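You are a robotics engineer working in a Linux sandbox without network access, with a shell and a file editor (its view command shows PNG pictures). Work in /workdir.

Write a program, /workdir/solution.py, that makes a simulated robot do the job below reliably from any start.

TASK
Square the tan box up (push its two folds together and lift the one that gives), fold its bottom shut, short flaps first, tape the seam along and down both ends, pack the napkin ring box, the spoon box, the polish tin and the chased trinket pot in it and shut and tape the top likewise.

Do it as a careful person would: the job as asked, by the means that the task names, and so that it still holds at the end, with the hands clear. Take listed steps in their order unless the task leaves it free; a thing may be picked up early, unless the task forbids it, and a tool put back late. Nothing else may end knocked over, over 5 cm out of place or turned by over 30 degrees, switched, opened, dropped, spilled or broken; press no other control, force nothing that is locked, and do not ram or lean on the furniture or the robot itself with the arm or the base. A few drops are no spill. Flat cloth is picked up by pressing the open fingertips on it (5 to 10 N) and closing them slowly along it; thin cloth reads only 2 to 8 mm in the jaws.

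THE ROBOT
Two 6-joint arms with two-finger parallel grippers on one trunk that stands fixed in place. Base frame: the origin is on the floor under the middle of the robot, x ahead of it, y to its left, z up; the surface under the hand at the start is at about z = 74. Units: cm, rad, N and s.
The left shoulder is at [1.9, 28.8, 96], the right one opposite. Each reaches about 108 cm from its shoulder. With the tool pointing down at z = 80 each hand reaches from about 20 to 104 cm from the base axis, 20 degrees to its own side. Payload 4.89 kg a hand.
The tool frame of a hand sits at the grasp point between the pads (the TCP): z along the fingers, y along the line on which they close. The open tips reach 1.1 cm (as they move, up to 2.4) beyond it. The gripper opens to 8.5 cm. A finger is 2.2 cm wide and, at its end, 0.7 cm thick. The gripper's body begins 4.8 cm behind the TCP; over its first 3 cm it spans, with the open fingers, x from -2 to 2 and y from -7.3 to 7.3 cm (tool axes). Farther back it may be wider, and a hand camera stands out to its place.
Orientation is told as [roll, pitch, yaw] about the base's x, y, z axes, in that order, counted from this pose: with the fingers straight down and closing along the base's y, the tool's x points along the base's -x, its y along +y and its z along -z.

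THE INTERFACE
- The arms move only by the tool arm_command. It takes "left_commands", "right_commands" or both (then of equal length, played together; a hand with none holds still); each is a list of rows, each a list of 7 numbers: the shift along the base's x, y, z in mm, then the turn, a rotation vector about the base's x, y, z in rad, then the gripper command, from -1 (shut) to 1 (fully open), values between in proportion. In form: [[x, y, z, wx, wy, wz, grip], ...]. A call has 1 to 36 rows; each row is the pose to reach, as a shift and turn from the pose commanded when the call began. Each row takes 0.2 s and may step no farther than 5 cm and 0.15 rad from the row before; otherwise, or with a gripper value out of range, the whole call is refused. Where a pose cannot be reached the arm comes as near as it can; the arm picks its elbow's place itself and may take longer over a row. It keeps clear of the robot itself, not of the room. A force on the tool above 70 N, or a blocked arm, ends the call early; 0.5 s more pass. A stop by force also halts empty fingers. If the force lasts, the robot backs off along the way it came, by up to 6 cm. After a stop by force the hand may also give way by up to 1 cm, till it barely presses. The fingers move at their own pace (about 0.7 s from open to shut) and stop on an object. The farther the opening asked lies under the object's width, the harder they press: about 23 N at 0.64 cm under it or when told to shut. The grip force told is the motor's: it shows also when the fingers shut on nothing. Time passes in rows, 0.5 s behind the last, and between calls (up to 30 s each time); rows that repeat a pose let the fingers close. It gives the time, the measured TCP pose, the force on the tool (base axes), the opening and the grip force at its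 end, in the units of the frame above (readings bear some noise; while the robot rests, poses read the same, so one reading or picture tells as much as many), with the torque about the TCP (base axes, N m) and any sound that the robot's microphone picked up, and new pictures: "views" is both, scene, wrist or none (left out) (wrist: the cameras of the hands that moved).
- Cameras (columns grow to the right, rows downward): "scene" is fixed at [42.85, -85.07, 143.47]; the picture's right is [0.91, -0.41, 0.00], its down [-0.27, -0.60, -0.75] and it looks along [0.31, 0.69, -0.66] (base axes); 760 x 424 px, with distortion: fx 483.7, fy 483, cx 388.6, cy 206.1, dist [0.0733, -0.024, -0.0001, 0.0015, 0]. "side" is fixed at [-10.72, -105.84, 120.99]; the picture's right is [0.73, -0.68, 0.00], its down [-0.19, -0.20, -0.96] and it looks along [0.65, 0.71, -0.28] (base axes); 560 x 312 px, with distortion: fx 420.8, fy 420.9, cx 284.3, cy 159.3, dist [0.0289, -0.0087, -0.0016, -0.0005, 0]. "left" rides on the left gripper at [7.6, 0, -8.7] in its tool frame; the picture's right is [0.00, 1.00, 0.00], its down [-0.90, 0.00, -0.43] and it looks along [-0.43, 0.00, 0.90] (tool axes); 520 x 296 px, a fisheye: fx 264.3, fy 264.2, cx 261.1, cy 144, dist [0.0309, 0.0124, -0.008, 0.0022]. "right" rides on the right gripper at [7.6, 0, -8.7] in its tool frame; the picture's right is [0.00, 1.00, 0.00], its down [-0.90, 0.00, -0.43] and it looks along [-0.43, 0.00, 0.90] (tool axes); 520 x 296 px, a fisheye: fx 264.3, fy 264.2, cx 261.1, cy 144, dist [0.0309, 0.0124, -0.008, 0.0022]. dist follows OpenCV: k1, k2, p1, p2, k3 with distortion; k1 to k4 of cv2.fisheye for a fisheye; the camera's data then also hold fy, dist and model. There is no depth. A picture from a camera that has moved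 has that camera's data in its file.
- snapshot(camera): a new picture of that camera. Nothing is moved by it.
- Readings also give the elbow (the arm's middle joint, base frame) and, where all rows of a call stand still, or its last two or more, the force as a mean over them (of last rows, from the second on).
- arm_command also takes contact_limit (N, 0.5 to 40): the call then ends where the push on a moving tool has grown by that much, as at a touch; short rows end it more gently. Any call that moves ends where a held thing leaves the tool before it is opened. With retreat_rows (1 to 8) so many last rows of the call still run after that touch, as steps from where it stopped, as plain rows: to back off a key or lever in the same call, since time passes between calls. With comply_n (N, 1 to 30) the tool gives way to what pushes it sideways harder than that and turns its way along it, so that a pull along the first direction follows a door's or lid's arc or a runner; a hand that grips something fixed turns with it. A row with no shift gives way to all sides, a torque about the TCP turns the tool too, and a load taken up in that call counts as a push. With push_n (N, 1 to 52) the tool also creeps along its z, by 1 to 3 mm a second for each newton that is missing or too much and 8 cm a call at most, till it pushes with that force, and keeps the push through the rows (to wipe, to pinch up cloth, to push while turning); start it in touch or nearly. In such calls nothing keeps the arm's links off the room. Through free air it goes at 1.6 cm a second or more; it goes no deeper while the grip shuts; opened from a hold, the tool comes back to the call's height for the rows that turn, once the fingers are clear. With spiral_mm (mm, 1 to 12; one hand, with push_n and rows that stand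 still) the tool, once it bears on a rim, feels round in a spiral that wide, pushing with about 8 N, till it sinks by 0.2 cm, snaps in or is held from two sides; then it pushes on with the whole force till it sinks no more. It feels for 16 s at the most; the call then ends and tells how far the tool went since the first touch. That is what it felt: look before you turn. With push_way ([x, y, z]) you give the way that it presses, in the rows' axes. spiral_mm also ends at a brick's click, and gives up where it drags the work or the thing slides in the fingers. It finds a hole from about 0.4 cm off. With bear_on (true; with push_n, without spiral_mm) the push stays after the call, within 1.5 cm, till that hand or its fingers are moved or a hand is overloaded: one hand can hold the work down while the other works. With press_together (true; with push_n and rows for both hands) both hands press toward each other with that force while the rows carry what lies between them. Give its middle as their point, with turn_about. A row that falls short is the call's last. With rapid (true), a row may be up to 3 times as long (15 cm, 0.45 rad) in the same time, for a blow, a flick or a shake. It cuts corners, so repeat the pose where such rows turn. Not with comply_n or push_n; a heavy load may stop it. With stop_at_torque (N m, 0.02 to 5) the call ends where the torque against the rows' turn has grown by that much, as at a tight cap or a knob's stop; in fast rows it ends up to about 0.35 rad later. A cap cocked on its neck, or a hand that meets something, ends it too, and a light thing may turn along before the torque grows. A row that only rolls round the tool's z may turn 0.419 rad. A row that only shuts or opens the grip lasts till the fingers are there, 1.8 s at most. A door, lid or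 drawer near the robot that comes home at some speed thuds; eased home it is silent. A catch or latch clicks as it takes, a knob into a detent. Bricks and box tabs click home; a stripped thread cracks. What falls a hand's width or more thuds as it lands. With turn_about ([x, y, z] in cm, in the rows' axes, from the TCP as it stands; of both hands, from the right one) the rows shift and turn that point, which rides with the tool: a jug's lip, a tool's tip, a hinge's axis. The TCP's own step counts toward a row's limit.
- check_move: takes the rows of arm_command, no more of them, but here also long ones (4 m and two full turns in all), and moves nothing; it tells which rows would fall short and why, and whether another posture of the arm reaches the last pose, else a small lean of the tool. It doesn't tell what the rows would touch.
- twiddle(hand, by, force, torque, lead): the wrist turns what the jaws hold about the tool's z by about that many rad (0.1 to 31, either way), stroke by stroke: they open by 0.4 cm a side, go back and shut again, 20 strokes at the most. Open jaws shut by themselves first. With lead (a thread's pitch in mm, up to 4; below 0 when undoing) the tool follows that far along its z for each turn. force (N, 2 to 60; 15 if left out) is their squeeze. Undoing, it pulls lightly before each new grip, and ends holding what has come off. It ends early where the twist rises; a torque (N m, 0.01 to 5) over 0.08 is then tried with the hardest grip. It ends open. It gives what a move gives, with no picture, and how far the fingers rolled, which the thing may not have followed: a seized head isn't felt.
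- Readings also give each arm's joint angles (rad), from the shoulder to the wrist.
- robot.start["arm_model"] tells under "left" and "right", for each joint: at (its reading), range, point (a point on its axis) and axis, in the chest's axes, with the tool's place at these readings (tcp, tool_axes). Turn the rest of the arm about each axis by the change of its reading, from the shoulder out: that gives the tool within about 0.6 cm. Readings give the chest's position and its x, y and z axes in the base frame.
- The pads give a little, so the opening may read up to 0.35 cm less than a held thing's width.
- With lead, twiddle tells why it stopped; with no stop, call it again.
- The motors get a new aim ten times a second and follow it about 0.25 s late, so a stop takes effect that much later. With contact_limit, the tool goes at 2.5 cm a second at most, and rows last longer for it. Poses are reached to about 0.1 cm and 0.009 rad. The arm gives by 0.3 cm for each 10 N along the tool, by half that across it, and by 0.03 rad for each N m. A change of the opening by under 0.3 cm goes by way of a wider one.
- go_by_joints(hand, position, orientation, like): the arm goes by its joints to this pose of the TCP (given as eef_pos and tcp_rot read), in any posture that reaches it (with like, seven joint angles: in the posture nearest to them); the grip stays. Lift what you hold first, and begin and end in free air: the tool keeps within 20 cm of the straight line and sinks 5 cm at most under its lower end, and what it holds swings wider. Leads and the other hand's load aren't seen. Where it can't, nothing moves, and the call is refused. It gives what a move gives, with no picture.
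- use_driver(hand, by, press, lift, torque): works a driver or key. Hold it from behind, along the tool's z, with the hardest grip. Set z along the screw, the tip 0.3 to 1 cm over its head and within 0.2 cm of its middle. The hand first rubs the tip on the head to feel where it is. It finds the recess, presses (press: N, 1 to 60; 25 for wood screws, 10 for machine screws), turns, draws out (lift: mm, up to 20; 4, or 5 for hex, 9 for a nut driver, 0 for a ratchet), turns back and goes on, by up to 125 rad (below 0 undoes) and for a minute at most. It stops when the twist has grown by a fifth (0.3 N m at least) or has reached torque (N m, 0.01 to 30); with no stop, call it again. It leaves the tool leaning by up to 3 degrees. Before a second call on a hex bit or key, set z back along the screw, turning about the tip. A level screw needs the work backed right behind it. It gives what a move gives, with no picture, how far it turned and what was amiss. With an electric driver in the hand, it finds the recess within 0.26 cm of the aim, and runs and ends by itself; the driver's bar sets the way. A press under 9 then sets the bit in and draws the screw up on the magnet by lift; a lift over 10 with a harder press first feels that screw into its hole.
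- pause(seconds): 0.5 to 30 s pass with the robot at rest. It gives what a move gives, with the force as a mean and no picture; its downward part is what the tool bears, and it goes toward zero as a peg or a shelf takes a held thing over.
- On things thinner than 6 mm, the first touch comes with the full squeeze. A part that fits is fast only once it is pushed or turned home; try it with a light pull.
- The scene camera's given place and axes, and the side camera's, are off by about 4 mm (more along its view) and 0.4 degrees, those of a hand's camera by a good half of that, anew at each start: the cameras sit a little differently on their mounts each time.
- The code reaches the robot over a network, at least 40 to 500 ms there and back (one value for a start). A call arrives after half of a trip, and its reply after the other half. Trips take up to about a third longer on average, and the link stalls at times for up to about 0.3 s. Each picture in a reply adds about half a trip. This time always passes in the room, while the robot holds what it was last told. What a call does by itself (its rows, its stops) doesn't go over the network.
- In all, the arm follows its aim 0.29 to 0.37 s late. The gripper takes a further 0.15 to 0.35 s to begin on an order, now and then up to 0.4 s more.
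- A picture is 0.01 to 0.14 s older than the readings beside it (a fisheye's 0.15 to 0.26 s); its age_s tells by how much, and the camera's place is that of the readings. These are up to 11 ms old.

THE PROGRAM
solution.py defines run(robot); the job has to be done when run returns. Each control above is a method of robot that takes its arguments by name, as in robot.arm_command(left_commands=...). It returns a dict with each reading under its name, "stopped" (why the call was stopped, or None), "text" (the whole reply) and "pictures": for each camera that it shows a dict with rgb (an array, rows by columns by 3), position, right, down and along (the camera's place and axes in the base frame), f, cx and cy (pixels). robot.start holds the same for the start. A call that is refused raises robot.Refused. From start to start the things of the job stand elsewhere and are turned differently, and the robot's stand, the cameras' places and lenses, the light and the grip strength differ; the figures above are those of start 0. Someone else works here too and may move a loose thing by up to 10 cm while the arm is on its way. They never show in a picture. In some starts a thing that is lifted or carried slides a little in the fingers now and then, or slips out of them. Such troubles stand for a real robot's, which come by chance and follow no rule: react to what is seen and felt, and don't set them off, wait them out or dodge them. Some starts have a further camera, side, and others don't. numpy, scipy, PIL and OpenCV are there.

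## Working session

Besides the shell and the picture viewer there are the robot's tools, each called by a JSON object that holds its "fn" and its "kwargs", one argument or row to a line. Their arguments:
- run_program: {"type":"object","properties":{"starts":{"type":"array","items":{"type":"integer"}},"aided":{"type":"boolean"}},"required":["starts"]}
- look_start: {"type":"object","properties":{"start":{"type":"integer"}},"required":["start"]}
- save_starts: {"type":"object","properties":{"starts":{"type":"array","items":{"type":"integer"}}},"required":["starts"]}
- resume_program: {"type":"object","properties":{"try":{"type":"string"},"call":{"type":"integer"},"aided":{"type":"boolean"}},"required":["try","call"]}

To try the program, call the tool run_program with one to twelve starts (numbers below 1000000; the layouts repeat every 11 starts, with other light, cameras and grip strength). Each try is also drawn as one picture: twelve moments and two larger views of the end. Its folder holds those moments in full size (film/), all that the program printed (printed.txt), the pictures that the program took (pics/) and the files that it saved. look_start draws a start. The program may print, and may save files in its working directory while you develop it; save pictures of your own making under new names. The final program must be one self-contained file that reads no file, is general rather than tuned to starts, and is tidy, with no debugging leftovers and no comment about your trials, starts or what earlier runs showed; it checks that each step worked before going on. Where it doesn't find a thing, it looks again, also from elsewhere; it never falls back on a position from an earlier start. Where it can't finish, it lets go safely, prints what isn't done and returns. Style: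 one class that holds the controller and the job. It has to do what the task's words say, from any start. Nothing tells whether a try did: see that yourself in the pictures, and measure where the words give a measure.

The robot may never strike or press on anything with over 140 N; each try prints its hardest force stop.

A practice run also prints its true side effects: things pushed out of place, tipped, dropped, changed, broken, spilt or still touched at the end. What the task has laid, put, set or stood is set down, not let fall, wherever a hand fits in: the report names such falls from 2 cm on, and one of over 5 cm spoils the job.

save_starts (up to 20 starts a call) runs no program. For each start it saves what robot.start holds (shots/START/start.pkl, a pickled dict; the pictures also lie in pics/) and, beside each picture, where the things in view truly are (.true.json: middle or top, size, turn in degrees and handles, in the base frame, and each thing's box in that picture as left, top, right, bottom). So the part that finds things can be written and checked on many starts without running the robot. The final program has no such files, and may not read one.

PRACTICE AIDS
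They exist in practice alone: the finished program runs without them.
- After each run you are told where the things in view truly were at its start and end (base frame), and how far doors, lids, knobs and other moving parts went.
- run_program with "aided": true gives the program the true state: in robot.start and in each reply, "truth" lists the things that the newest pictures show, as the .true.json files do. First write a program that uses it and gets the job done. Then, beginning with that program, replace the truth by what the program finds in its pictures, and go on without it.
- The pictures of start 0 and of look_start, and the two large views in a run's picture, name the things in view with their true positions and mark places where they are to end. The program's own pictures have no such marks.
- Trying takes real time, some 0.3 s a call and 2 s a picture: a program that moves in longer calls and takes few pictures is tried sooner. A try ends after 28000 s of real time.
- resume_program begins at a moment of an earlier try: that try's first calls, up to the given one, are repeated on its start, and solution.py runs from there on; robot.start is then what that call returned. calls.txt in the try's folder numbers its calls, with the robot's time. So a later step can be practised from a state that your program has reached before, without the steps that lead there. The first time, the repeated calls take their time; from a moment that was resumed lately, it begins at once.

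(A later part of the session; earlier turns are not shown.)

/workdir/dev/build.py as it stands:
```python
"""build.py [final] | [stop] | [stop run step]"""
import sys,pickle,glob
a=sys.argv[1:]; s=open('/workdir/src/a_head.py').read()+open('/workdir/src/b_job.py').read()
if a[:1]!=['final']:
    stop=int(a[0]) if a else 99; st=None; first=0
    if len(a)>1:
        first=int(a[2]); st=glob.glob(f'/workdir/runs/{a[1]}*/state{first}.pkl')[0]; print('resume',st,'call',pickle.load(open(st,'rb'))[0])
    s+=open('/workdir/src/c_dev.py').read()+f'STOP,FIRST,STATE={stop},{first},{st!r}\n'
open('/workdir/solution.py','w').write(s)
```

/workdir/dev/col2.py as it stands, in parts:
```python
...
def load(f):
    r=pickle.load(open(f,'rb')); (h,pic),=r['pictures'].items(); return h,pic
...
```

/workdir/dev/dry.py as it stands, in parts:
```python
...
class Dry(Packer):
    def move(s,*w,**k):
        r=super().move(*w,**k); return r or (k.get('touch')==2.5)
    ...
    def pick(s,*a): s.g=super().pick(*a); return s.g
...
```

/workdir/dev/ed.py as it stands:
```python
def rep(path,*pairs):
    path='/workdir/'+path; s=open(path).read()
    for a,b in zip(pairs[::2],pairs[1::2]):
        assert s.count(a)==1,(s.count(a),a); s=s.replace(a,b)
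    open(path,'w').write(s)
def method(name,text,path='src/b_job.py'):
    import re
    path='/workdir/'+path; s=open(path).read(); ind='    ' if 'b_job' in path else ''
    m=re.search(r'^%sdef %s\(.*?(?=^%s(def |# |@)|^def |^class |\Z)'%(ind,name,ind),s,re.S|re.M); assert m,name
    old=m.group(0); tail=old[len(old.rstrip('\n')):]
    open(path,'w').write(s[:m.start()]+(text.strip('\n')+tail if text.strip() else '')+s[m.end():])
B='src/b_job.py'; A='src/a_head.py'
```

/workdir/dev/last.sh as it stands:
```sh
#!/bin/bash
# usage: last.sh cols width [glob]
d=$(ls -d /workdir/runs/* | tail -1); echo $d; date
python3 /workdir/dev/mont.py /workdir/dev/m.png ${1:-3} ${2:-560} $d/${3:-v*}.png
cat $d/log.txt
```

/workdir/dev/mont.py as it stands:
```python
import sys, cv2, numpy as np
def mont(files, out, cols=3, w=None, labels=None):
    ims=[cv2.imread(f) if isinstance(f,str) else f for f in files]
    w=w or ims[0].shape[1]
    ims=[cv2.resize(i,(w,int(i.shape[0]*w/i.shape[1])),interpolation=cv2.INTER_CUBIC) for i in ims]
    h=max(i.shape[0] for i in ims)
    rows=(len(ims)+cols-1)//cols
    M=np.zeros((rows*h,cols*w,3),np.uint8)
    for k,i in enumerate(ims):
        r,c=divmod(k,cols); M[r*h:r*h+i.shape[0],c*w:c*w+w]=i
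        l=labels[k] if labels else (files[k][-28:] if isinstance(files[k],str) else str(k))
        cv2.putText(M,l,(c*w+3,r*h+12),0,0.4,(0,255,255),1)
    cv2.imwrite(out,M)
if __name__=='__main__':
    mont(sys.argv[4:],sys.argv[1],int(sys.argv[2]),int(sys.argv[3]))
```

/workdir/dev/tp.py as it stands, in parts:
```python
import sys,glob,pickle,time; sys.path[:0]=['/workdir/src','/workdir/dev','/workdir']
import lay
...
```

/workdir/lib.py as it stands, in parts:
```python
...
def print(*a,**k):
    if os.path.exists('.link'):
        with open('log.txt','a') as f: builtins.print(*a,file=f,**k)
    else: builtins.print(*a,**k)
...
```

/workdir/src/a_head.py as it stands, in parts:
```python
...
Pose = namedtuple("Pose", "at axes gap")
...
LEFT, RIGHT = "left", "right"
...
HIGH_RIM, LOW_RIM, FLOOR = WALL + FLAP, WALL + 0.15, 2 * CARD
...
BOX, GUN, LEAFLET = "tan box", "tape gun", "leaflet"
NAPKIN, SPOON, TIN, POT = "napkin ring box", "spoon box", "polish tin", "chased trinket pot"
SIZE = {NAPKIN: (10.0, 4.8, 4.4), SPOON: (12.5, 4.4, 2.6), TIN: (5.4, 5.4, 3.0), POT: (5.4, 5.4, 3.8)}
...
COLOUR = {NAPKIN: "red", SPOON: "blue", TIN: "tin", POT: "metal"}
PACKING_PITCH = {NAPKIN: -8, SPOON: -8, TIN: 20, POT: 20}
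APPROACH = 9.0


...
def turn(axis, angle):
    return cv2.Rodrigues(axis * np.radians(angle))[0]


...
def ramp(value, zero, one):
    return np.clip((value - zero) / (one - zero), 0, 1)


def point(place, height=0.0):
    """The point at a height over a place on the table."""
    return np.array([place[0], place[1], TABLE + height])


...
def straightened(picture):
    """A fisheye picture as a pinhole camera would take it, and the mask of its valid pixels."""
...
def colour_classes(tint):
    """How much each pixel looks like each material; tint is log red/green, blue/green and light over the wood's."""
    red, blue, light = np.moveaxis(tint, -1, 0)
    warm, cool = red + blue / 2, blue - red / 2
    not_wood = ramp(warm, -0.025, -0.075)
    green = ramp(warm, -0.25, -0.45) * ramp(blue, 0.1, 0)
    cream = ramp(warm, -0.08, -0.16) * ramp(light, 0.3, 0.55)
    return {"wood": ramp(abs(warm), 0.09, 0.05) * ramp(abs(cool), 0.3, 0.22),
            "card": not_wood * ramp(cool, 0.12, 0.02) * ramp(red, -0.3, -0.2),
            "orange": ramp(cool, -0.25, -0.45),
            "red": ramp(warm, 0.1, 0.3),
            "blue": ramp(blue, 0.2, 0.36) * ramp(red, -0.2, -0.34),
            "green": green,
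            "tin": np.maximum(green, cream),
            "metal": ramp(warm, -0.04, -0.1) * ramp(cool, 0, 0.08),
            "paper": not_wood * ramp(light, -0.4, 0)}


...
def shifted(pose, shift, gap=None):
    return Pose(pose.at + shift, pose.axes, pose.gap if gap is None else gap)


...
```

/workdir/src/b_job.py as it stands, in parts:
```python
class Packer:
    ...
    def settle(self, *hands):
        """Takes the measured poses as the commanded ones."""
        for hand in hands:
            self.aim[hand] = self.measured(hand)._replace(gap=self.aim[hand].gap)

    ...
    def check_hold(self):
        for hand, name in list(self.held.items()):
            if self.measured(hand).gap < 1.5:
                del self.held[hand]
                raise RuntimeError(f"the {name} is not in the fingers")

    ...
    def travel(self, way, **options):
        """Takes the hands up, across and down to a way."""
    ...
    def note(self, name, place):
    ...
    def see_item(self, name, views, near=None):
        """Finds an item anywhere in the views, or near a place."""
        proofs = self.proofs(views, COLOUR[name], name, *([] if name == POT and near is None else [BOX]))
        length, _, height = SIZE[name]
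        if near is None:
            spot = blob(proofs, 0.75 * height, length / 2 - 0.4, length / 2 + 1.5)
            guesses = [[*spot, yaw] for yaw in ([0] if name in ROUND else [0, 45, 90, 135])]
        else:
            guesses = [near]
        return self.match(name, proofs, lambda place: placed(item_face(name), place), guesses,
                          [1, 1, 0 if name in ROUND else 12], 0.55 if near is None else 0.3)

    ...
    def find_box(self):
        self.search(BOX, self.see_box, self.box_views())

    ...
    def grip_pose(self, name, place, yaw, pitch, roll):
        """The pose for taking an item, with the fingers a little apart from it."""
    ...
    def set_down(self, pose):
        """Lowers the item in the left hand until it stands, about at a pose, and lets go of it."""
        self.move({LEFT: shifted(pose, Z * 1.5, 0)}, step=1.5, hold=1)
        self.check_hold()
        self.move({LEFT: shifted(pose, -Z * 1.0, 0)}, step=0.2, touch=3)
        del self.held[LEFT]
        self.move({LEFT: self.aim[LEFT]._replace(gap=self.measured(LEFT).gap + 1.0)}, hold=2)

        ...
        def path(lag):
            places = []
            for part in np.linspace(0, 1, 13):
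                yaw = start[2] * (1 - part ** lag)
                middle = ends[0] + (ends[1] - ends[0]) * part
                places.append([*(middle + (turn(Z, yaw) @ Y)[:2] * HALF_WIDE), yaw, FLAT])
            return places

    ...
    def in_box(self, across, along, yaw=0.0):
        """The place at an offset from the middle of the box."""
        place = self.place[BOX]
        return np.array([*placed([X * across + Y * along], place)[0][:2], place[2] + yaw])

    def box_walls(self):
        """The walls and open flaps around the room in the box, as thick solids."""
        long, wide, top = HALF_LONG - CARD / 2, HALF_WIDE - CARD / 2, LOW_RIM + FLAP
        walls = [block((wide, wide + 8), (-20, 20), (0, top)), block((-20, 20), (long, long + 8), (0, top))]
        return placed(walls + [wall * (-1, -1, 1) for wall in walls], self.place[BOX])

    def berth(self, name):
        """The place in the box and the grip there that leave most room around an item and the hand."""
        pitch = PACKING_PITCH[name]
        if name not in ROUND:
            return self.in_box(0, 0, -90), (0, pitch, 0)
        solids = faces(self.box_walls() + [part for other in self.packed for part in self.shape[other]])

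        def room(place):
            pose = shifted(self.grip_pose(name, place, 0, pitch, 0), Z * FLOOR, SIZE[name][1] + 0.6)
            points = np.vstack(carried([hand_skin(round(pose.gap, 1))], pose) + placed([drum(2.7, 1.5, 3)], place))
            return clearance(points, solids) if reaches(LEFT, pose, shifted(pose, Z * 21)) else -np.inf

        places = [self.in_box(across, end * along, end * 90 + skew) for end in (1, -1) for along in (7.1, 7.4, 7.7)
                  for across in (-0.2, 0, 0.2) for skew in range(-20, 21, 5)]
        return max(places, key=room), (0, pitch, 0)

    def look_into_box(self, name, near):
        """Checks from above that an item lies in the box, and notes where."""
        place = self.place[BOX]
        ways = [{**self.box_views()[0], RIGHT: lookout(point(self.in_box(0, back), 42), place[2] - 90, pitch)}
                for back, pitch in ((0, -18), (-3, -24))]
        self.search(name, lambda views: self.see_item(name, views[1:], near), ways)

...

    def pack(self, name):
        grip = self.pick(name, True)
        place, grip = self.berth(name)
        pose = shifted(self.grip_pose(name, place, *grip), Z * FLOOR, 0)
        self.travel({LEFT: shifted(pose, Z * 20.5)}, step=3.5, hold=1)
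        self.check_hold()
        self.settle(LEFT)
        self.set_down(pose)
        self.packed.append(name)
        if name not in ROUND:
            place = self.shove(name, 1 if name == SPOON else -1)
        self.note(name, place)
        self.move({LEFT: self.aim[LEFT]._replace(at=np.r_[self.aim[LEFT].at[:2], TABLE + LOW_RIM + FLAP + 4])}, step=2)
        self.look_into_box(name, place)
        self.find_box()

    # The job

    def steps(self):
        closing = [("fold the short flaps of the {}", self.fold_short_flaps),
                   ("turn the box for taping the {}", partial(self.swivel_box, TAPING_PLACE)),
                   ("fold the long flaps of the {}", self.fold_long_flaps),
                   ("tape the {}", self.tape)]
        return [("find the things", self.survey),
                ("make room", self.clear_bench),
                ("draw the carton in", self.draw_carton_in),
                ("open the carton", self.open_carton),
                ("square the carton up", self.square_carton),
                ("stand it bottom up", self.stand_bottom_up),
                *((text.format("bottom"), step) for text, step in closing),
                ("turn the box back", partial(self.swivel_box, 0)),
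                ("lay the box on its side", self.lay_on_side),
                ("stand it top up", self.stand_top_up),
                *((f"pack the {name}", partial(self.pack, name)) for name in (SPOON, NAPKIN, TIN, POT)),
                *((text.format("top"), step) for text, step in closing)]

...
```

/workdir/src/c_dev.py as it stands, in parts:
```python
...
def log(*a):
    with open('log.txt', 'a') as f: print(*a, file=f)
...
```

```bash
cd /workdir && cat > /tmp/e.py <<'EOF'
import sys; sys.path[:0]=['/workdir/dev']
from ed import *
rep(A,"""APPROACH = 9.0
""","""BERTH = {TIN: (3.3, 7.4, 90), POT: (-3.3, -7.6, -90), SPOON: (3.5, -2.5, -90), NAPKIN: (-4.0, 0.9, -90)}
APPROACH = 9.0
""")
method('box_walls','')
method('shove','')
method('berth','''
    def berth(self, name):
        """The hand's poses over the box's middle line and, leaning, with an item's edge on its place in the box."""
        across, along, yaw = BERTH[name]
        middle, upright = (shifted(self.grip_pose(name, self.in_box(row, along, yaw), 0, PACKING_PITCH[name], 0), Z * FLOOR, 0)
                           for row in (0, across))
        lean = turn(turn(Z, self.place[BOX][2]) @ Y, -21 * np.sign(across))
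        edge = point(self.in_box(across - np.sign(across) * SIZE[name][1] / 2, along), FLOOR)
        return middle, Pose(edge + lean @ (upright.at - edge), lean @ upright.axes, 0)
''')
method('pack','''
    def pack(self, name):
        """The hand is nearly as wide as the box, so it leans to set an item down beside a wall."""
        self.pick(name, True)
        middle, pose = self.berth(name)
        self.travel({LEFT: shifted(middle, Z * 20.5)}, step=3.5, hold=1)
        self.check_hold()
        self.settle(LEFT)
        if self.move({LEFT: shifted(middle, Z * 5)}, {LEFT: shifted(pose, Z * 4)}, step=0.5, spin=3, touch=10):
            raise RuntimeError(f"the {name} does not go into the box")
        self.set_down(pose)
        self.packed.append(name)
        self.note(name, self.in_box(*BERTH[name]))
        gap = self.aim[LEFT].gap
        self.move({LEFT: shifted(pose, Z * 3.5, gap)}, {LEFT: shifted(middle, Z * 6, gap)}, step=0.5, spin=3)
        self.move({LEFT: shifted(middle, Z * 20.5, 0)}, step=1.5)
        self.look_into_box(name, self.place[name])
        self.find_box()
''')
rep(B,"for name in (SPOON, NAPKIN, TIN, POT)),","for name in BERTH),")
EOF
python3 /tmp/e.py; python3 dev/dry.py 7 6| head -30; python3 dev/build.py 99 033 13
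```

```text
start 7
  park polish tin [75. 17.  0.] -> [74. 18.  0.] (0, 0, 0) 0.3s
   WARN l~poli 0.90 pack [75.  2. 78.]
   WARN l~chas 0.64 pack [ 71. -13.  78.]
   WARN l~spoo 1.27 pack [75. -8. 78.]
   WARN l~napk 0.79 pack [71. -5. 79.]
The box is packed, and taped at the bottom and the top.
  bench [73.   -5.39  0.  ] leaflet [113.73  -9.99  -0.26] time 792
start 6
  park polish tin [72. 17.  0.] -> [74. 24.  0.] (340, 0, 0) 0.4s
  park napkin ring box [101.  13. -41.] -> [ 92.  18. -41.] (0, 25, 0) 0.2s
  park spoon box [ 82.  13. 100.] -> [ 82.  32. 100.] (180, 0, 0) 0.3s
   WARN l~poli 0.90 pack [75.  4. 78.]
   WARN l~chas 0.64 pack [ 71. -10.  78.]
   WARN l~spoo 1.27 pack [75. -5. 78.]
   WARN l~napk 0.79 pack [71. -2. 79.]
The box is packed, and taped at the bottom and the top.
  bench [73.  -2.6  0. ] leaflet [114.82 -18.39   6.73] time 840
resume /workdir/runs/033_start7/state13.pkl call 173
```

{"fn": "resume_program", "kwargs": {
  "try": "033_start7",
  "call": 173,
  "aided": true
}}

```text
start 7: the program ran to its end; ended at 565 s after 48 calls; force stops 0; side effects: none; picture: runs/035_start7/film.png
truly, at the start (base frame, cm): tan box middle [76.5, -2.5, 74.2], turned -90.0 degrees; napkin ring box middle [79.1, 32.4, 76.2], turned 133.0 degrees; tan box inside top [71.5, -2.5, 81.8], turned -90.0 degrees; spoon box middle [65.6, 31.2, 75.3], turned 130.0 degrees; polish tin middle [75.6, 16.8, 75.5], turned 123.0 degrees; chased trinket pot middle [95.1, 10.9, 75.9], turned -151.0 degrees; tan box right bottom flap middle [67.5, -21.0, 74.4], turned to -0.0 degrees (shut 90.0, open 0.0); tan box back bottom flap middle [67.1, -17.5, 75.1], turned to 0.0 degrees (shut 90.0, open 0.0); tan box right wall middle [76.5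, -21.0, 74.4], turned to 2.0 degrees (shut 90.0, open 0.0); tan box back wall middle [76.5, -17.5, 75.1], turned to 178.0 degrees (shut 90.0, open 0.0); tan box right top flap middle [85.5, -21.0, 74.4], turned to -0.0 degrees (shut 90.0, open 0.0); blue tape gun middle [78.9, -43.6, 76.9], turned 10.0 degrees; tan box back top flap middle [85.9, -17.5, 75.1], turned to 0.0 degrees (shut 90.0, open 0.0); tan box front bottom flap middle [67.1, -2.5, 74.2], turned to 0.0 degrees (shut 90.0, open 0.0); tan box left bottom flap middle [67.5, 1.0, 74.8], turned to 0.0 degrees (shut 90.0, open 0.0); tan box left wall middle [76.5, 1.0, 74.8], turned to 2.0 degrees (shut 90.0, open 0.0)
truly, at the end (base frame, cm): tan box middle [80.4, -5.4, 79.7], turned -91.0 degrees; napkin ring box middle [79.1, 32.4, 76.2], turned 133.0 degrees; tan box inside top [72.8, -5.3, 74.8], turned -91.0 degrees; spoon box middle [65.6, 31.2, 75.3], turned 130.0 degrees; polish tin middle [75.1, 2.3, 76.2], turned -150.0 degrees; chased trinket pot middle [69.4, -13.0, 76.6], turned -158.0 degrees; tan box right top flap middle [72.7, -16.5, 88.7], turned to -0.0 degrees (shut 90.0, open 0.0); tan box back top flap middle [65.0, -5.3, 89.1], turned to -1.4 degrees (shut 90.0, open 0.0); tan box front top flap middle [80.5, -5.4, 89.1], turned to -0.4 degrees (shut 90.0, open 0.0); tan box left top flap middle [72.9, 5.9, 88.7], turned to 0.0 degrees (shut 90.0, open 0.0); tan box right wall middle [72.6, -16.5, 79.7], turned to 89.8 degrees (shut 90.0, open 0.0); tan box back wall middle [65.1, -5.3, 79.7], turned to 90.2 degrees (shut 90.0, open 0.0); tan box right bottom flap middle [72.7, -12.7, 74.5], turned to 89.8 degrees (shut 90.0, open 0.0); tan box left wall middle [72.9, 5.9,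 79.7], turned to 89.8 degrees (shut 90.0, open 0.0); tan box back bottom flap middle [68.9, -5.3, 74.2], turned to 90.0 degrees (shut 90.0, open 0.0); tan box front bottom flap middle [76.6, -5.4, 74.2], turned to 90.1 degrees (shut 90.0, open 0.0)
truly, parts that move: tan box right bottom flap turns from 90 (shut) to 0 (open) degrees: -0 at the start, -0 to 90.3 on the way, 89.8 at the end; tan box back bottom flap turns from 90 (shut) to 0 (open) degrees: 0 at the start, 0 to 90.3 on the way, 90 at the end; tan box right wall turns from 90 (shut) to 0 (open) degrees: 2 at the start, 2 to 90.2 on the way, 89.8 at the end; tan box back wall turns from 90 (shut) to 0 (open) degrees: 178 at the start, 89.8 to 178 on the way, 90.2 at the end; tan box right top flap turns from 90 (shut) to 0 (open) degrees: -0 at the start, -0 to -0 on the way, -0 at the end; tan box back top flap turns from 90 (shut) to 0 (open) degrees: 0 at the start, -1.5 to 2.3 on the way, -1.4 at the end; tan box front bottom flap turns from 90 (shut) to 0 (open) degrees: 0 at the start, 0 to 90.3 on the way, 90.1 at the end; tan box left bottom flap turns from 90 (shut) to 0 (open) degrees: 0 at the start, 0 to 90.2 on the way, 89.8 at the end
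Stopped, because the chased trinket pot is not to be seen. Not done: pack the chased trinket pot, pack the spoon box, pack the napkin ring box, fold the short flaps of the top, turn the box for taping the top, fold the long flaps of the top, tape the top.
```

```bash
cd /workdir && dev/last.sh 3 600 'v*right' | cut -c1-210
```

```text
/workdir/runs/035_start7
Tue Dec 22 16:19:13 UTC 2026
=== step 13 pack the polish tin (call 173) 16:14:47
174 [447] pack/pick/travel l [72.2 18.  85.3] F[1 0 0] g7.4
   SEE polish tin [75.96 18.04  0.  ] c=0.81 TRUE [76.2, 18.1, 75.5] 123.0 0
176 [449] pack/pick l [74.  18.1 81.3] F[-1  1  0] g7.4
177 [452] pack/pick l [75.7 17.9 77.1] F[0 0 0] g7.4
178 [454] pack/pick l [75.7 17.9 77.1] F[0 0 0] g5.3
179 [456] pack/pick l [75.6 17.8 79.1] F[ 1  0 -1] g5.3
180 [461] pack/travel l [72.8  1.7 98. ] F[ 0 -1 -1] g5.3
182 [471] pack l [74.6  1.7 82.6] F[ 1 -1  0] g5.3
183 [472] pack/set_down l [74.7  1.8 80. ] F[ 1  1 -1] g5.3
184 [475] pack/set_down l [74.6  1.8 78.5] F[0 0 0] g5.3 stopped in row 11 (left hand): the force on the tool changed by as much as was asked; the commanded pose now lies on the row's line, as far along as t
185 [477] pack/set_down l [74.7  1.9 78.5] F[0 0 0] g6.4
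186 [481] pack l [72.6  1.8 83.7] F[0 0 1] g6.4
187 [484] pack l [72.8  1.7 98. ] F[1 0 0] g0.0
188 [490] pack/look_into_box/travel l [ 60.   13.1 117.6] F[0 0 0] g8.5 r [ 73.   -9.6 105.3] F[0 0 0] g8.5
   SEE polish tin [75.43  2.8  90.89] c=0.76 TRUE [75.2, 2.3, 76.2] -149.0 0
191 [496] pack/find_box/travel l [ 59.9  13.1 117.4] F[0 0 0] g8.5 r [ 59.8 -23.6 117.5] F[0 0 0] g8.5
   SEE tan box [72.63 -5.23  0.16  0.    1.85  0.6   2.02 -1.05] c=0.96 TRUE [72.9 -5.3 79.7] 0.0 backT=-1.5 leftW=89.8 rightW=89.8
=== step 14 pack the chased trinket pot (call 193) 16:15:52
194 [501] pack/pick/travel l [90.9 12.2 85.8] F[0 0 0] g7.4
   SEE chased trinket pot [94.91 10.76  0.  ] c=0.87 TRUE [95.1, 10.9, 75.9] -151.0 0
196 [503] pack/pick l [93.  11.5 81.2] F[-1  0  0] g7.4
197 [506] pack/pick l [94.6 10.8 76.7] F[1 0 0] g7.4
198 [508] pack/pick l [94.6 10.8 76.7] F[0 0 0] g0.0
199 [510] pack/pick l [94.6 10.8 76.7] F[0 0 0] g7.4
200 [514] pack/pick/travel l [91.4 11.8 85.2] F[0 0 0] g7.4
   SEE chased trinket pot [87.25  9.04  0.  ] c=0.86 TRUE [87.1, 9.1, 75.9] -149.0 0
202 [519] pack/pick/travel l [86.9 12.4 85.4] F[0 0 0] g7.4
   SEE chased trinket pot [87.08  8.91  0.  ] c=0.78 TRUE [87.1, 9.1, 75.9] -149.0 0
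204 [521] pack/pick l [86.8 11.  81.2] F[1 0 0] g7.4
205 [524] pack/pick l [87.1  9.4 77.1] F[-1 -1  1] g7.4
206 [526] pack/pick l [87.1  9.4 77.1] F[0 0 0] g5.3
207 [528] pack/pick l [87.1  9.4 79.1] F[-1 -1  0] g5.3
208 [532] pack/travel l [ 73.  -12.1  98.3] F[ 0  0 -1] g5.3
210 [542] pack l [ 70.3 -12.7  82.5] F[0 0 0] g5.2
211 [544] pack/set_down l [ 70.4 -12.8  79.9] F[ 0  0 -1] g5.3
212 [547] pack/set_down l [ 70.3 -12.7  78.3] F[0 0 1] g5.3 stopped in row 10 (left hand): the force on the tool changed by as much as was asked; the commanded pose now lies on the row's line, as far along as t
213 [549] pack/set_down l [ 70.3 -12.7  78.3] F[0 0 0] g6.3
214 [553] pack l [ 72.6 -12.5  83.8] F[0 0 0] g6.3
215 [556] pack l [ 72.9 -12.4  98.4] F[-1  0 -1] g0.0
216 [561] pack/look_into_box/travel l [ 59.8  13.1 117.8] F[-1  0  0] g8.5 r [ 72.6  -9.7 105.4] F[0 0 0] g8.5
   SEE chased trinket pot [ 69.73 -12.99 -89.84] c=0.28 TRUE [69.4, -13.0, 76.6] -158.0 0
219 [564] pack/look_into_box/travel l [ 59.8  13.  117.4] F[0 0 0] g8.5 r [ 72.7 -11.8 105.2] F[0 0 0] g8.5
   SEE chased trinket pot [ 69.18 -12.92 -89.84] c=0.29 TRUE [69.4, -13.0, 76.6] -158.0 0
!!! TROUBLE the chased trinket pot is not to be seen
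```

View /workdir/dev/m.png

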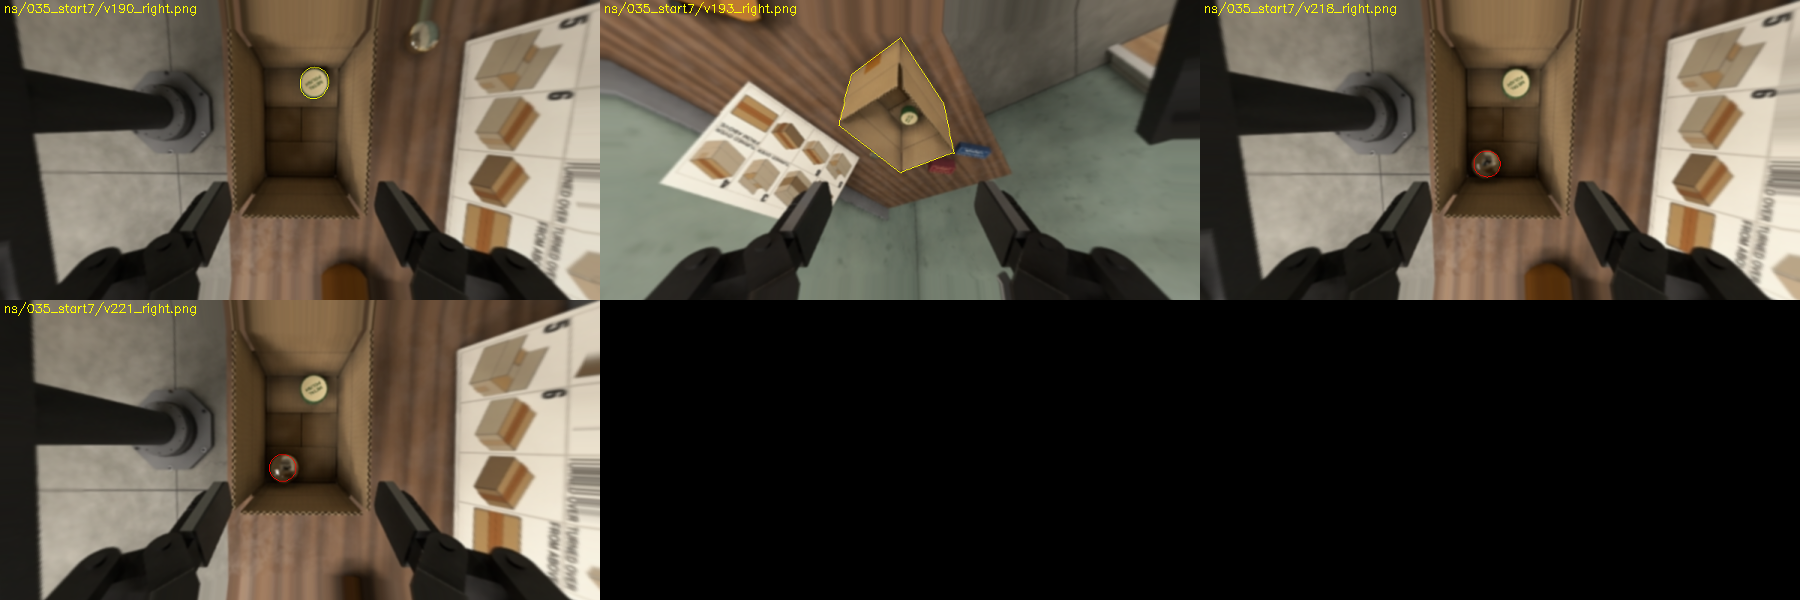

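```bash
cd /workdir && cat > /tmp/t.py <<'EOF'
import sys; sys.path[:0]=['/workdir/dev']
from off import *
import mont
d=pickle.load(open('runs/035_start7/v218_right.pkl','rb'))
rgb,valid=straightened(d['r']['pictures']['right']); log=np.log(rgb+3)
t=np.dstack([log[...,0]-log[...,1],log[...,2]-log[...,1],log.mean(2)])-d['wood']
red,blue,light=np.moveaxis(t,-1,0); warm,cool=red+blue/2,blue-red/2
print(d['wood'])
for n,a in(('warm',warm),('cool',cool),('light',light)):
    print(n); print((a[190:250:8,350:450:6]*100).astype(int))
EOF
python3 /tmp/t.py
```

```text
[ 0.28 -0.29  4.46]
warm
[[-10 -15 -15 -11 -13 -13 -10 -12 -11  -9 -10  -9  -8  -7  -8  -9 -10]
 [ -9  -8 -12  -7 -13 -20 -19 -17 -12 -15  -9 -10  -8  -8  -7  -8 -10]
 [-11 -12  -7 -13 -12 -13 -13 -10 -23 -10  -9  -9  -9  -8  -7  -7  -6]
 [-12  -5 -12 -13 -10 -12 -11 -11 -10 -12  -8  -9  -7  -7  -9  -9  -8]
 [-11  -3 -12  -9 -10 -13 -10 -12 -11 -11  -9 -10 -11  -8 -10 -11 -11]
 [-15 -10  13 -14 -11 -10 -12 -13   2 -13 -15 -14 -15 -12  -9 -18  -8]
 [-10 -10 -13 -11 -16 -16 -15 -10 -10 -15 -16 -10 -10 -10  -9 -14 -10]
 [-13 -10 -12 -13 -10 -12 -14 -12 -13 -12 -11 -11  -9 -11 -12 -11 -12]]
cool
[[-33 -76 -59 -53 -51 -48 -46 -49 -44 -40 -30 -23 -16 -10 -10 -12 -10]
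 [-32 -69 -63 -52 -63 -73 -71 -56 -53 -46 -32 -24 -16 -12 -10  -9  -6]
 [-35 -74 -59 -39 -20  12  13 -11 -84 -46 -34 -26 -21 -16 -17 -14 -11]
 [-34 -65 -60 -20 -12  10   6   9 -26 -51 -41 -27 -22 -24 -30 -28 -24]
 [-37 -58 -46   7   3 -12  -9 -16 -32 -53 -45 -37 -34 -35 -42 -48 -45]
 [-40 -39 -44 -23 -18 -25 -53 -59 -74 -64 -61 -57 -58 -59 -57 -67 -53]
 [-37 -44 -41 -52 -74 -63 -68 -49 -45 -56 -62 -53 -53 -51 -58 -54 -51]
 [-52 -37 -35 -37 -38 -38 -39 -36 -38 -36 -34 -35 -33 -36 -36 -36 -40]]
light
[[ -73 -193 -151 -133 -125 -112 -108 -107  -97  -95  -78  -60  -45  -34  -36  -44  -50]
 [ -78 -200 -168 -142 -148 -149 -147 -134 -118 -102  -80  -62  -45  -36  -36  -38  -42]
 [ -85 -214 -204  -79  -47    4   23    5 -156 -111  -81  -64  -50  -49  -55  -56  -65]
 [ -89 -216 -151  -46  -36  -49  -71   25  -39 -126  -98  -74  -62  -72  -86  -88 -103]
 [ -99 -218 -125   -8  -22  -50  -39  -38  -61 -137 -110  -95  -90  -99 -109 -121 -139]
 [-112 -194 -256  -60  -48  -64 -111 -115 -221 -179 -147 -139 -139 -144 -153 -168 -180]
 [-114 -153 -156 -170 -173 -149 -167 -164 -157 -145 -146 -137 -134 -133 -147 -149 -154]
 [-146 -107  -95  -96 -100  -93  -90  -87  -77  -74  -70  -68  -66  -69  -75  -80  -92]]
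```

```bash
cd /workdir && cat > /tmp/e.py <<'EOF'
import sys; sys.path[:0]=['/workdir/dev']
from ed import *
rep(A,"""            "paper": not_wood""","""            "gleam": ramp(cool - cv2.blur(cool, (71, 71)), 0.03, 0.15),
            "paper": not_wood""")
rep(B,"""        proofs = self.proofs(views, COLOUR[name], name, *([] if name == POT and near is None else [BOX]))
""","""        colour = "gleam" if name == POT and near is not None else COLOUR[name]
        proofs = self.proofs(views, colour, name, *([] if colour == "metal" else [BOX]))
""")
EOF
python3 /tmp/e.py; python3 dev/build.py 99 035 14
```

```text
resume /workdir/runs/035_start7/state14.pkl call 193
```

{"fn": "resume_program", "kwargs": {
  "try": "035_start7",
  "call": 193,
  "aided": true
}}

```text
start 7: the program ran to its end; ended at 585 s after 35 calls; force stops 0; side effects: order spoons was dropped, not set down; spoon box was let fall 23 cm into its place; picture: runs/036_start7/film.png
truly, at the start (base frame, cm): tan box middle [76.5, -2.5, 74.2], turned -90.0 degrees; napkin ring box middle [79.1, 32.4, 76.2], turned 133.0 degrees; tan box inside top [71.5, -2.5, 81.8], turned -90.0 degrees; spoon box middle [65.6, 31.2, 75.3], turned 130.0 degrees; polish tin middle [75.6, 16.8, 75.5], turned 123.0 degrees; chased trinket pot middle [95.1, 10.9, 75.9], turned -151.0 degrees; tan box right bottom flap middle [67.5, -21.0, 74.4], turned to -0.0 degrees (shut 90.0, open 0.0); tan box back bottom flap middle [67.1, -17.5, 75.1], turned to 0.0 degrees (shut 90.0, open 0.0); tan box right wall middle [76.5, -21.0, 74.4], turned to 2.0 degrees (shut 90.0, open 0.0); tan box back wall middle [76.5, -17.5, 75.1], turned to 178.0 degrees (shut 90.0, open 0.0); tan box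 right top flap middle [85.5, -21.0, 74.4], turned to -0.0 degrees (shut 90.0, open 0.0); blue tape gun middle [78.9, -43.6, 76.9], turned 10.0 degrees; tan box back top flap middle [85.9, -17.5, 75.1], turned to 0.0 degrees (shut 90.0, open 0.0); tan box front bottom flap middle [67.1, -2.5, 74.2], turned to 0.0 degrees (shut 90.0, open 0.0); tan box left bottom flap middle [67.5, 1.0, 74.8], turned to 0.0 degrees (shut 90.0, open 0.0); tan box left wall middle [76.5, 1.0, 74.8], turned to 2.0 degrees (shut 90.0, open 0.0)
truly, at the end (base frame, cm): tan box middle [80.3, -5.4, 79.7], turned -91.0 degrees; napkin ring box middle [79.1, 32.4, 76.2], turned 133.0 degrees; tan box inside top [72.6, -5.3, 74.8], turned -91.0 degrees; spoon box middle [70.3, -4.0, 76.0], turned 118.0 degrees; polish tin middle [74.8, 2.5, 76.2], turned -149.0 degrees; chased trinket pot middle [69.3, -13.1, 76.6], turned -158.0 degrees; tan box back top flap middle [64.8, -5.3, 89.1], turned to -1.4 degrees (shut 90.0, open 0.0); tan box front top flap middle [80.3, -5.4, 89.1], turned to -0.4 degrees (shut 90.0, open 0.0); tan box left top flap middle [72.7, 5.8, 88.7], turned to 0.0 degrees (shut 90.0, open 0.0); tan box right top flap middle [72.5, -16.5, 88.7], turned to -0.0 degrees (shut 90.0, open 0.0); tan box back wall middle [64.9, -5.3, 79.7], turned to 90.2 degrees (shut 90.0, open 0.0); tan box left wall middle [72.7, 5.8, 79.7], turned to 89.8 degrees (shut 90.0, open 0.0); tan box right wall middle [72.5, -16.5, 79.7], turned to 89.8 degrees (shut 90.0, open 0.0); tan box back bottom flap middle [68.7, -5.3, 74.2], turned to 90.0 degrees (shut 90.0, open 0.0); tan box left bottom flap middle [72.7, 2.0, 74.5], turned to 89.7 degrees (shut 90.0, open 0.0); tan box front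 bottom flap middle [76.5, -5.4, 74.2], turned to 90.0 degrees (shut 90.0, open 0.0)
truly, parts that move: tan box right bottom flap turns from 90 (shut) to 0 (open) degrees: -0 at the start, -0 to 89.8 on the way, 89.8 at the end; tan box back bottom flap turns from 90 (shut) to 0 (open) degrees: 0 at the start, 0 to 90.1 on the way, 90 at the end; tan box right wall turns from 90 (shut) to 0 (open) degrees: 2 at the start, 2 to 89.8 on the way, 89.8 at the end; tan box back wall turns from 90 (shut) to 0 (open) degrees: 178 at the start, 90.2 to 178 on the way, 90.2 at the end; tan box right top flap turns from 90 (shut) to 0 (open) degrees: -0 at the start, -0 to -0 on the way, -0 at the end; tan box back top flap turns from 90 (shut) to 0 (open) degrees: 0 at the start, -2 to 1.1 on the way, -1.4 at the end; tan box front bottom flap turns from 90 (shut) to 0 (open) degrees: 0 at the start, 0 to 90.1 on the way, 90 at the end; tan box left bottom flap turns from 90 (shut) to 0 (open) degrees: 0 at the start, 0 to 89.8 on the way, 89.7 at the end
Stopped, because the spoon box is not in the fingers. Not done: pack the spoon box, pack the napkin ring box, fold the short flaps of the top, turn the box for taping the top, fold the long flaps of the top, tape the top.
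```

```bash
cd /workdir && dev/last.sh 3 600 'v*right' | cut -c1-330 | tail -22; tail -8 runs/036_start7/calls.txt | cut -c1-400; cat runs/036_start7/printed.txt
```

```text
206 [526] pack/pick l [87.2  9.4 77.1] F[0 0 2] g5.3
207 [528] pack/pick l [87.2  9.4 79.1] F[0 0 0] g5.3
208 [532] pack/travel l [ 73.1 -12.1  98.4] F[0 0 0] g5.3
210 [542] pack l [ 70.2 -12.7  82.4] F[-1  0  0] g5.3
211 [544] pack/set_down l [ 70.3 -12.8  79.8] F[ 1  0 -1] g5.3
212 [546] pack/set_down l [ 70.2 -12.7  78.4] F[0 0 1] g5.3 stopped in row 10 (left hand): the force on the tool changed by as much as was asked; the commanded pose now lies on the row's line, as far along as t
213 [549] pack/set_down l [ 70.2 -12.7  78.4] F[0 0 0] g6.3
214 [553] pack l [ 72.7 -12.5  83.8] F[ 0 -1  0] g6.3
215 [556] pack l [ 72.9 -12.4  98.2] F[0 0 0] g0.0
216 [561] pack/look_into_box/travel l [ 59.8  13.2 117.8] F[0 0 0] g8.5 r [ 72.6  -9.7 105.4] F[0 0 0] g8.5
   SEE chased trinket pot [ 69.44 -13.05 -89.84] c=0.64 TRUE [69.3, -13.1, 76.6] -158.0 0
219 [568] pack/find_box/travel l [ 59.8  13.1 117.4] F[0 0 0] g8.5 r [ 59.9 -23.6 117.6] F[0 0 0] g8.5
   SEE tan box [72.4  -5.2  -0.37  0.    1.84  0.65  2.01 -2.23] c=0.95 TRUE [72.65 -5.3  79.7 ] -1.0 backT=-1.4 leftW=89.8 rightW=89.8
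=== step 15 pack the spoon box (call 221) 16:24:18
222 [572] pack/pick/travel l [66.2 29.8 85.7] F[ 0  0 -1] g6.4
   SEE spoon box [ 65.53  31.17 130.04] c=0.94 TRUE [65.6, 31.2, 75.3] 130.0 0
224 [574] pack/pick l [65.9 30.6 81.5] F[0 0 0] g6.4
225 [577] pack/pick l [65.6 31.1 77. ] F[0 0 0] g6.4
226 [579] pack/pick l [65.6 31.  77.1] F[0 0 0] g4.4
227 [581] pack/pick l [65.7 31.  79.2] F[ 0  0 -1] g4.3
228 [585] pack/travel l [ 71.4  -3.7 102.1] F[0 1 0] g0.0 heard: thud stopped in row 20 (left hand): the held thing left the tool; the commanded pose is now the measured one
!!! TROUBLE the spoon box is not in the fingers
221 568.4 s snapshot
222 572.4 s arm_command
223 572.7 s snapshot
224 574.1 s arm_command
225 576.9 s arm_command
226 579.0 s arm_command
227 580.7 s arm_command
228 585.3 s arm_command
Stopped, because the spoon box is not in the fingers. Not done: pack the spoon box, pack the napkin ring box, fold the short flaps of the top, turn the box for taping the top, fold the long flaps of the top, tape the top.
```

View /workdir/runs/036_start7/film.png

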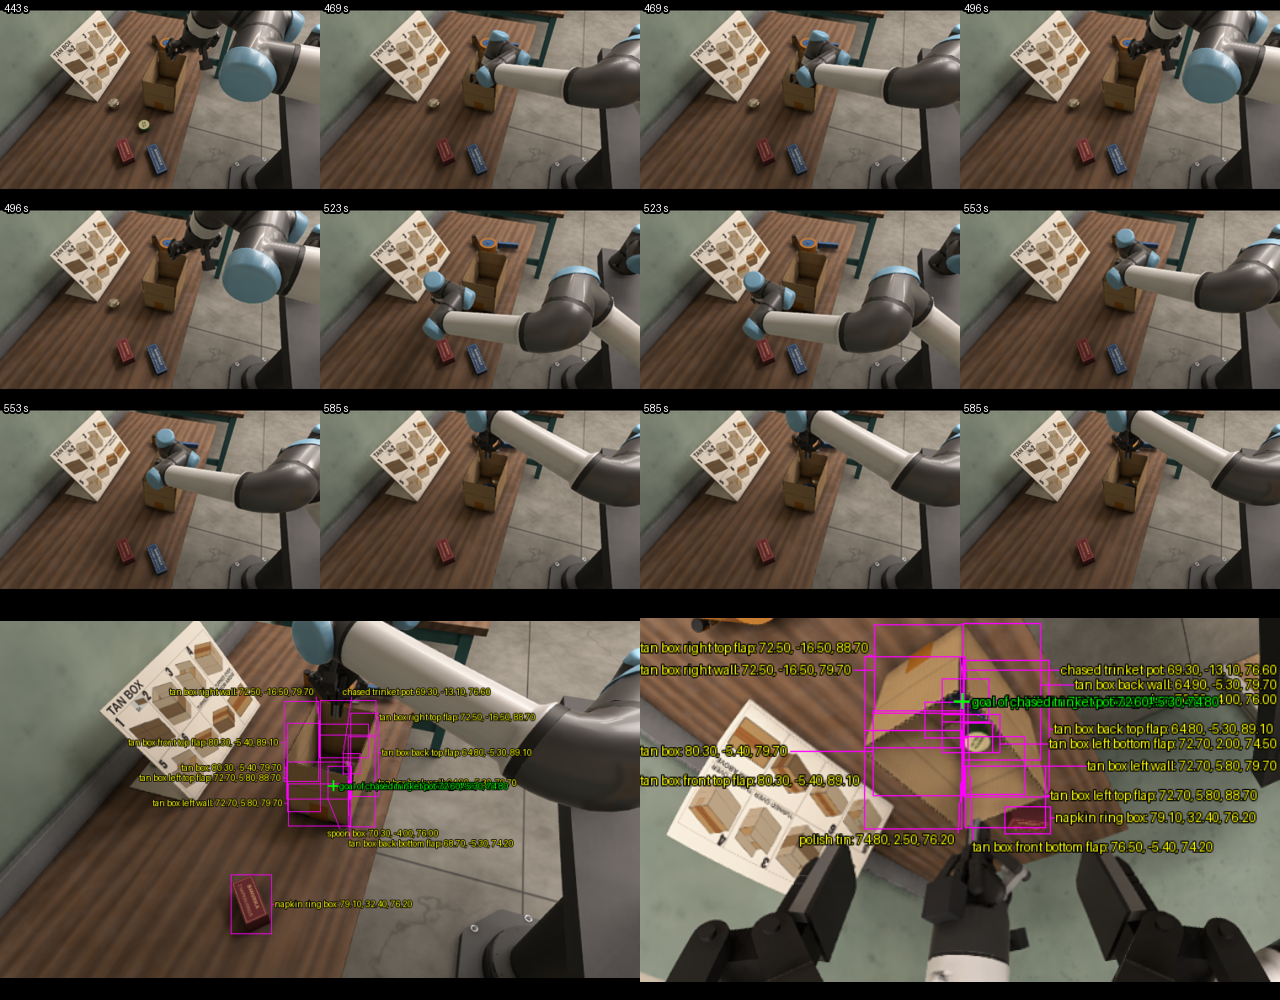

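```bash
cd /workdir && python3 dev/build.py 99 036 15
```

```text
resume /workdir/runs/036_start7/state15.pkl call 221
```

{"fn": "resume_program", "kwargs": {
  "try": "036_start7",
  "call": 221,
  "aided": true
}}

```text
start 7: the program ran to its end; ended at 787 s after 80 calls; force stops 0; side effects: order carton back top is still touched; order carton front top is still touched; picture: runs/037_start7/film.png
truly, at the start (base frame, cm): tan box middle [76.5, -2.5, 74.2], turned -90.0 degrees; napkin ring box middle [79.1, 32.4, 76.2], turned 133.0 degrees; tan box inside top [71.5, -2.5, 81.8], turned -90.0 degrees; spoon box middle [65.6, 31.2, 75.3], turned 130.0 degrees; polish tin middle [75.6, 16.8, 75.5], turned 123.0 degrees; chased trinket pot middle [95.1, 10.9, 75.9], turned -151.0 degrees; tan box right bottom flap middle [67.5, -21.0, 74.4], turned to -0.0 degrees (shut 90.0, open 0.0); tan box back bottom flap middle [67.1, -17.5, 75.1], turned to 0.0 degrees (shut 90.0, open 0.0); tan box right wall middle [76.5, -21.0, 74.4], turned to 2.0 degrees (shut 90.0, open 0.0); tan box back wall middle [76.5, -17.5, 75.1], turned to 178.0 degrees (shut 90.0, open 0.0); tan box right top flap middle [85.5, -21.0, 74.4], turned to -0.0 degrees (shut 90.0, open 0.0); blue tape gun middle [78.9, -43.6, 76.9], turned 10.0 degrees; tan box back top flap middle [85.9, -17.5, 75.1], turned to 0.0 degrees (shut 90.0, open 0.0); tan box front bottom flap middle [67.1, -2.5, 74.2], turned to 0.0 degrees (shut 90.0, open 0.0); tan box left bottom flap middle [67.5, 1.0, 74.8], turned to 0.0 degrees (shut 90.0, open 0.0); tan box left wall middle [76.5, 1.0, 74.8], turned to 2.0 degrees (shut 90.0, open 0.0)
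truly, at the end (base frame, cm): tan box middle [78.0, -3.0, 79.7], turned -37.0 degrees; napkin ring box middle [70.3, -11.9, 76.9], turned 143.0 degrees; tan box inside top [73.3, -9.1, 74.8], turned -37.0 degrees; spoon box middle [77.6, -7.8, 76.0], turned 144.0 degrees; chased trinket pot middle [77.6, -16.4, 76.6], turned -105.0 degrees; tan box left top flap middle [67.5, -4.7, 84.9], turned to 89.5 degrees (shut 90.0, open 0.0); tan box left wall middle [64.4, -2.3, 79.7], turned to 89.8 degrees (shut 90.0, open 0.0); tan box front top flap middle [75.7, -6.1, 85.5], turned to 86.5 degrees (shut 90.0, open 0.0); tan box back top flap middle [71.0, -12.2, 85.5], turned to 86.8 degrees (shut 90.0, open 0.0); tan box back wall middle [68.7, -15.3, 79.7], turned to 90.2 degrees (shut 90.0, open 0.0); tan box right top flap middle [79.2, -13.6, 84.9], turned to 89.5 degrees (shut 90.0, open 0.0); tan box back bottom flap middle [71.0, -12.2, 74.2], turned to 90.0 degrees (shut 90.0, open 0.0); blue tape gun middle [84.6, -47.7, 76.9], turned 58.0 degrees; tan box right wall middle [82.2, -16.0, 79.7], turned to 89.8 degrees (shut 90.0, open 0.0)
truly, parts that move: tan box right bottom flap turns from 90 (shut) to 0 (open) degrees: -0 at the start, -0 to 89.8 on the way, 89.7 at the end; tan box back bottom flap turns from 90 (shut) to 0 (open) degrees: 0 at the start, 0 to 90.1 on the way, 90 at the end; tan box right wall turns from 90 (shut) to 0 (open) degrees: 2 at the start, 2 to 89.8 on the way, 89.8 at the end; tan box back wall turns from 90 (shut) to 0 (open) degrees: 178 at the start, 90.2 to 178 on the way, 90.2 at the end; tan box right top flap turns from 90 (shut) to 0 (open) degrees: -0 at the start, -0 to 140.7 on the way, 89.5 at the end; tan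 box back top flap turns from 90 (shut) to 0 (open) degrees: 0 at the start, -1.5 to 90.3 on the way, 86.8 at the end; tan box front bottom flap turns from 90 (shut) to 0 (open) degrees: 0 at the start, 0 to 90.1 on the way, 90 at the end; tan box left bottom flap turns from 90 (shut) to 0 (open) degrees: 0 at the start, 0 to 89.8 on the way, 89.7 at the end
Stopped, because the tape gun is not in the fingers. Not done: tape the top.
```

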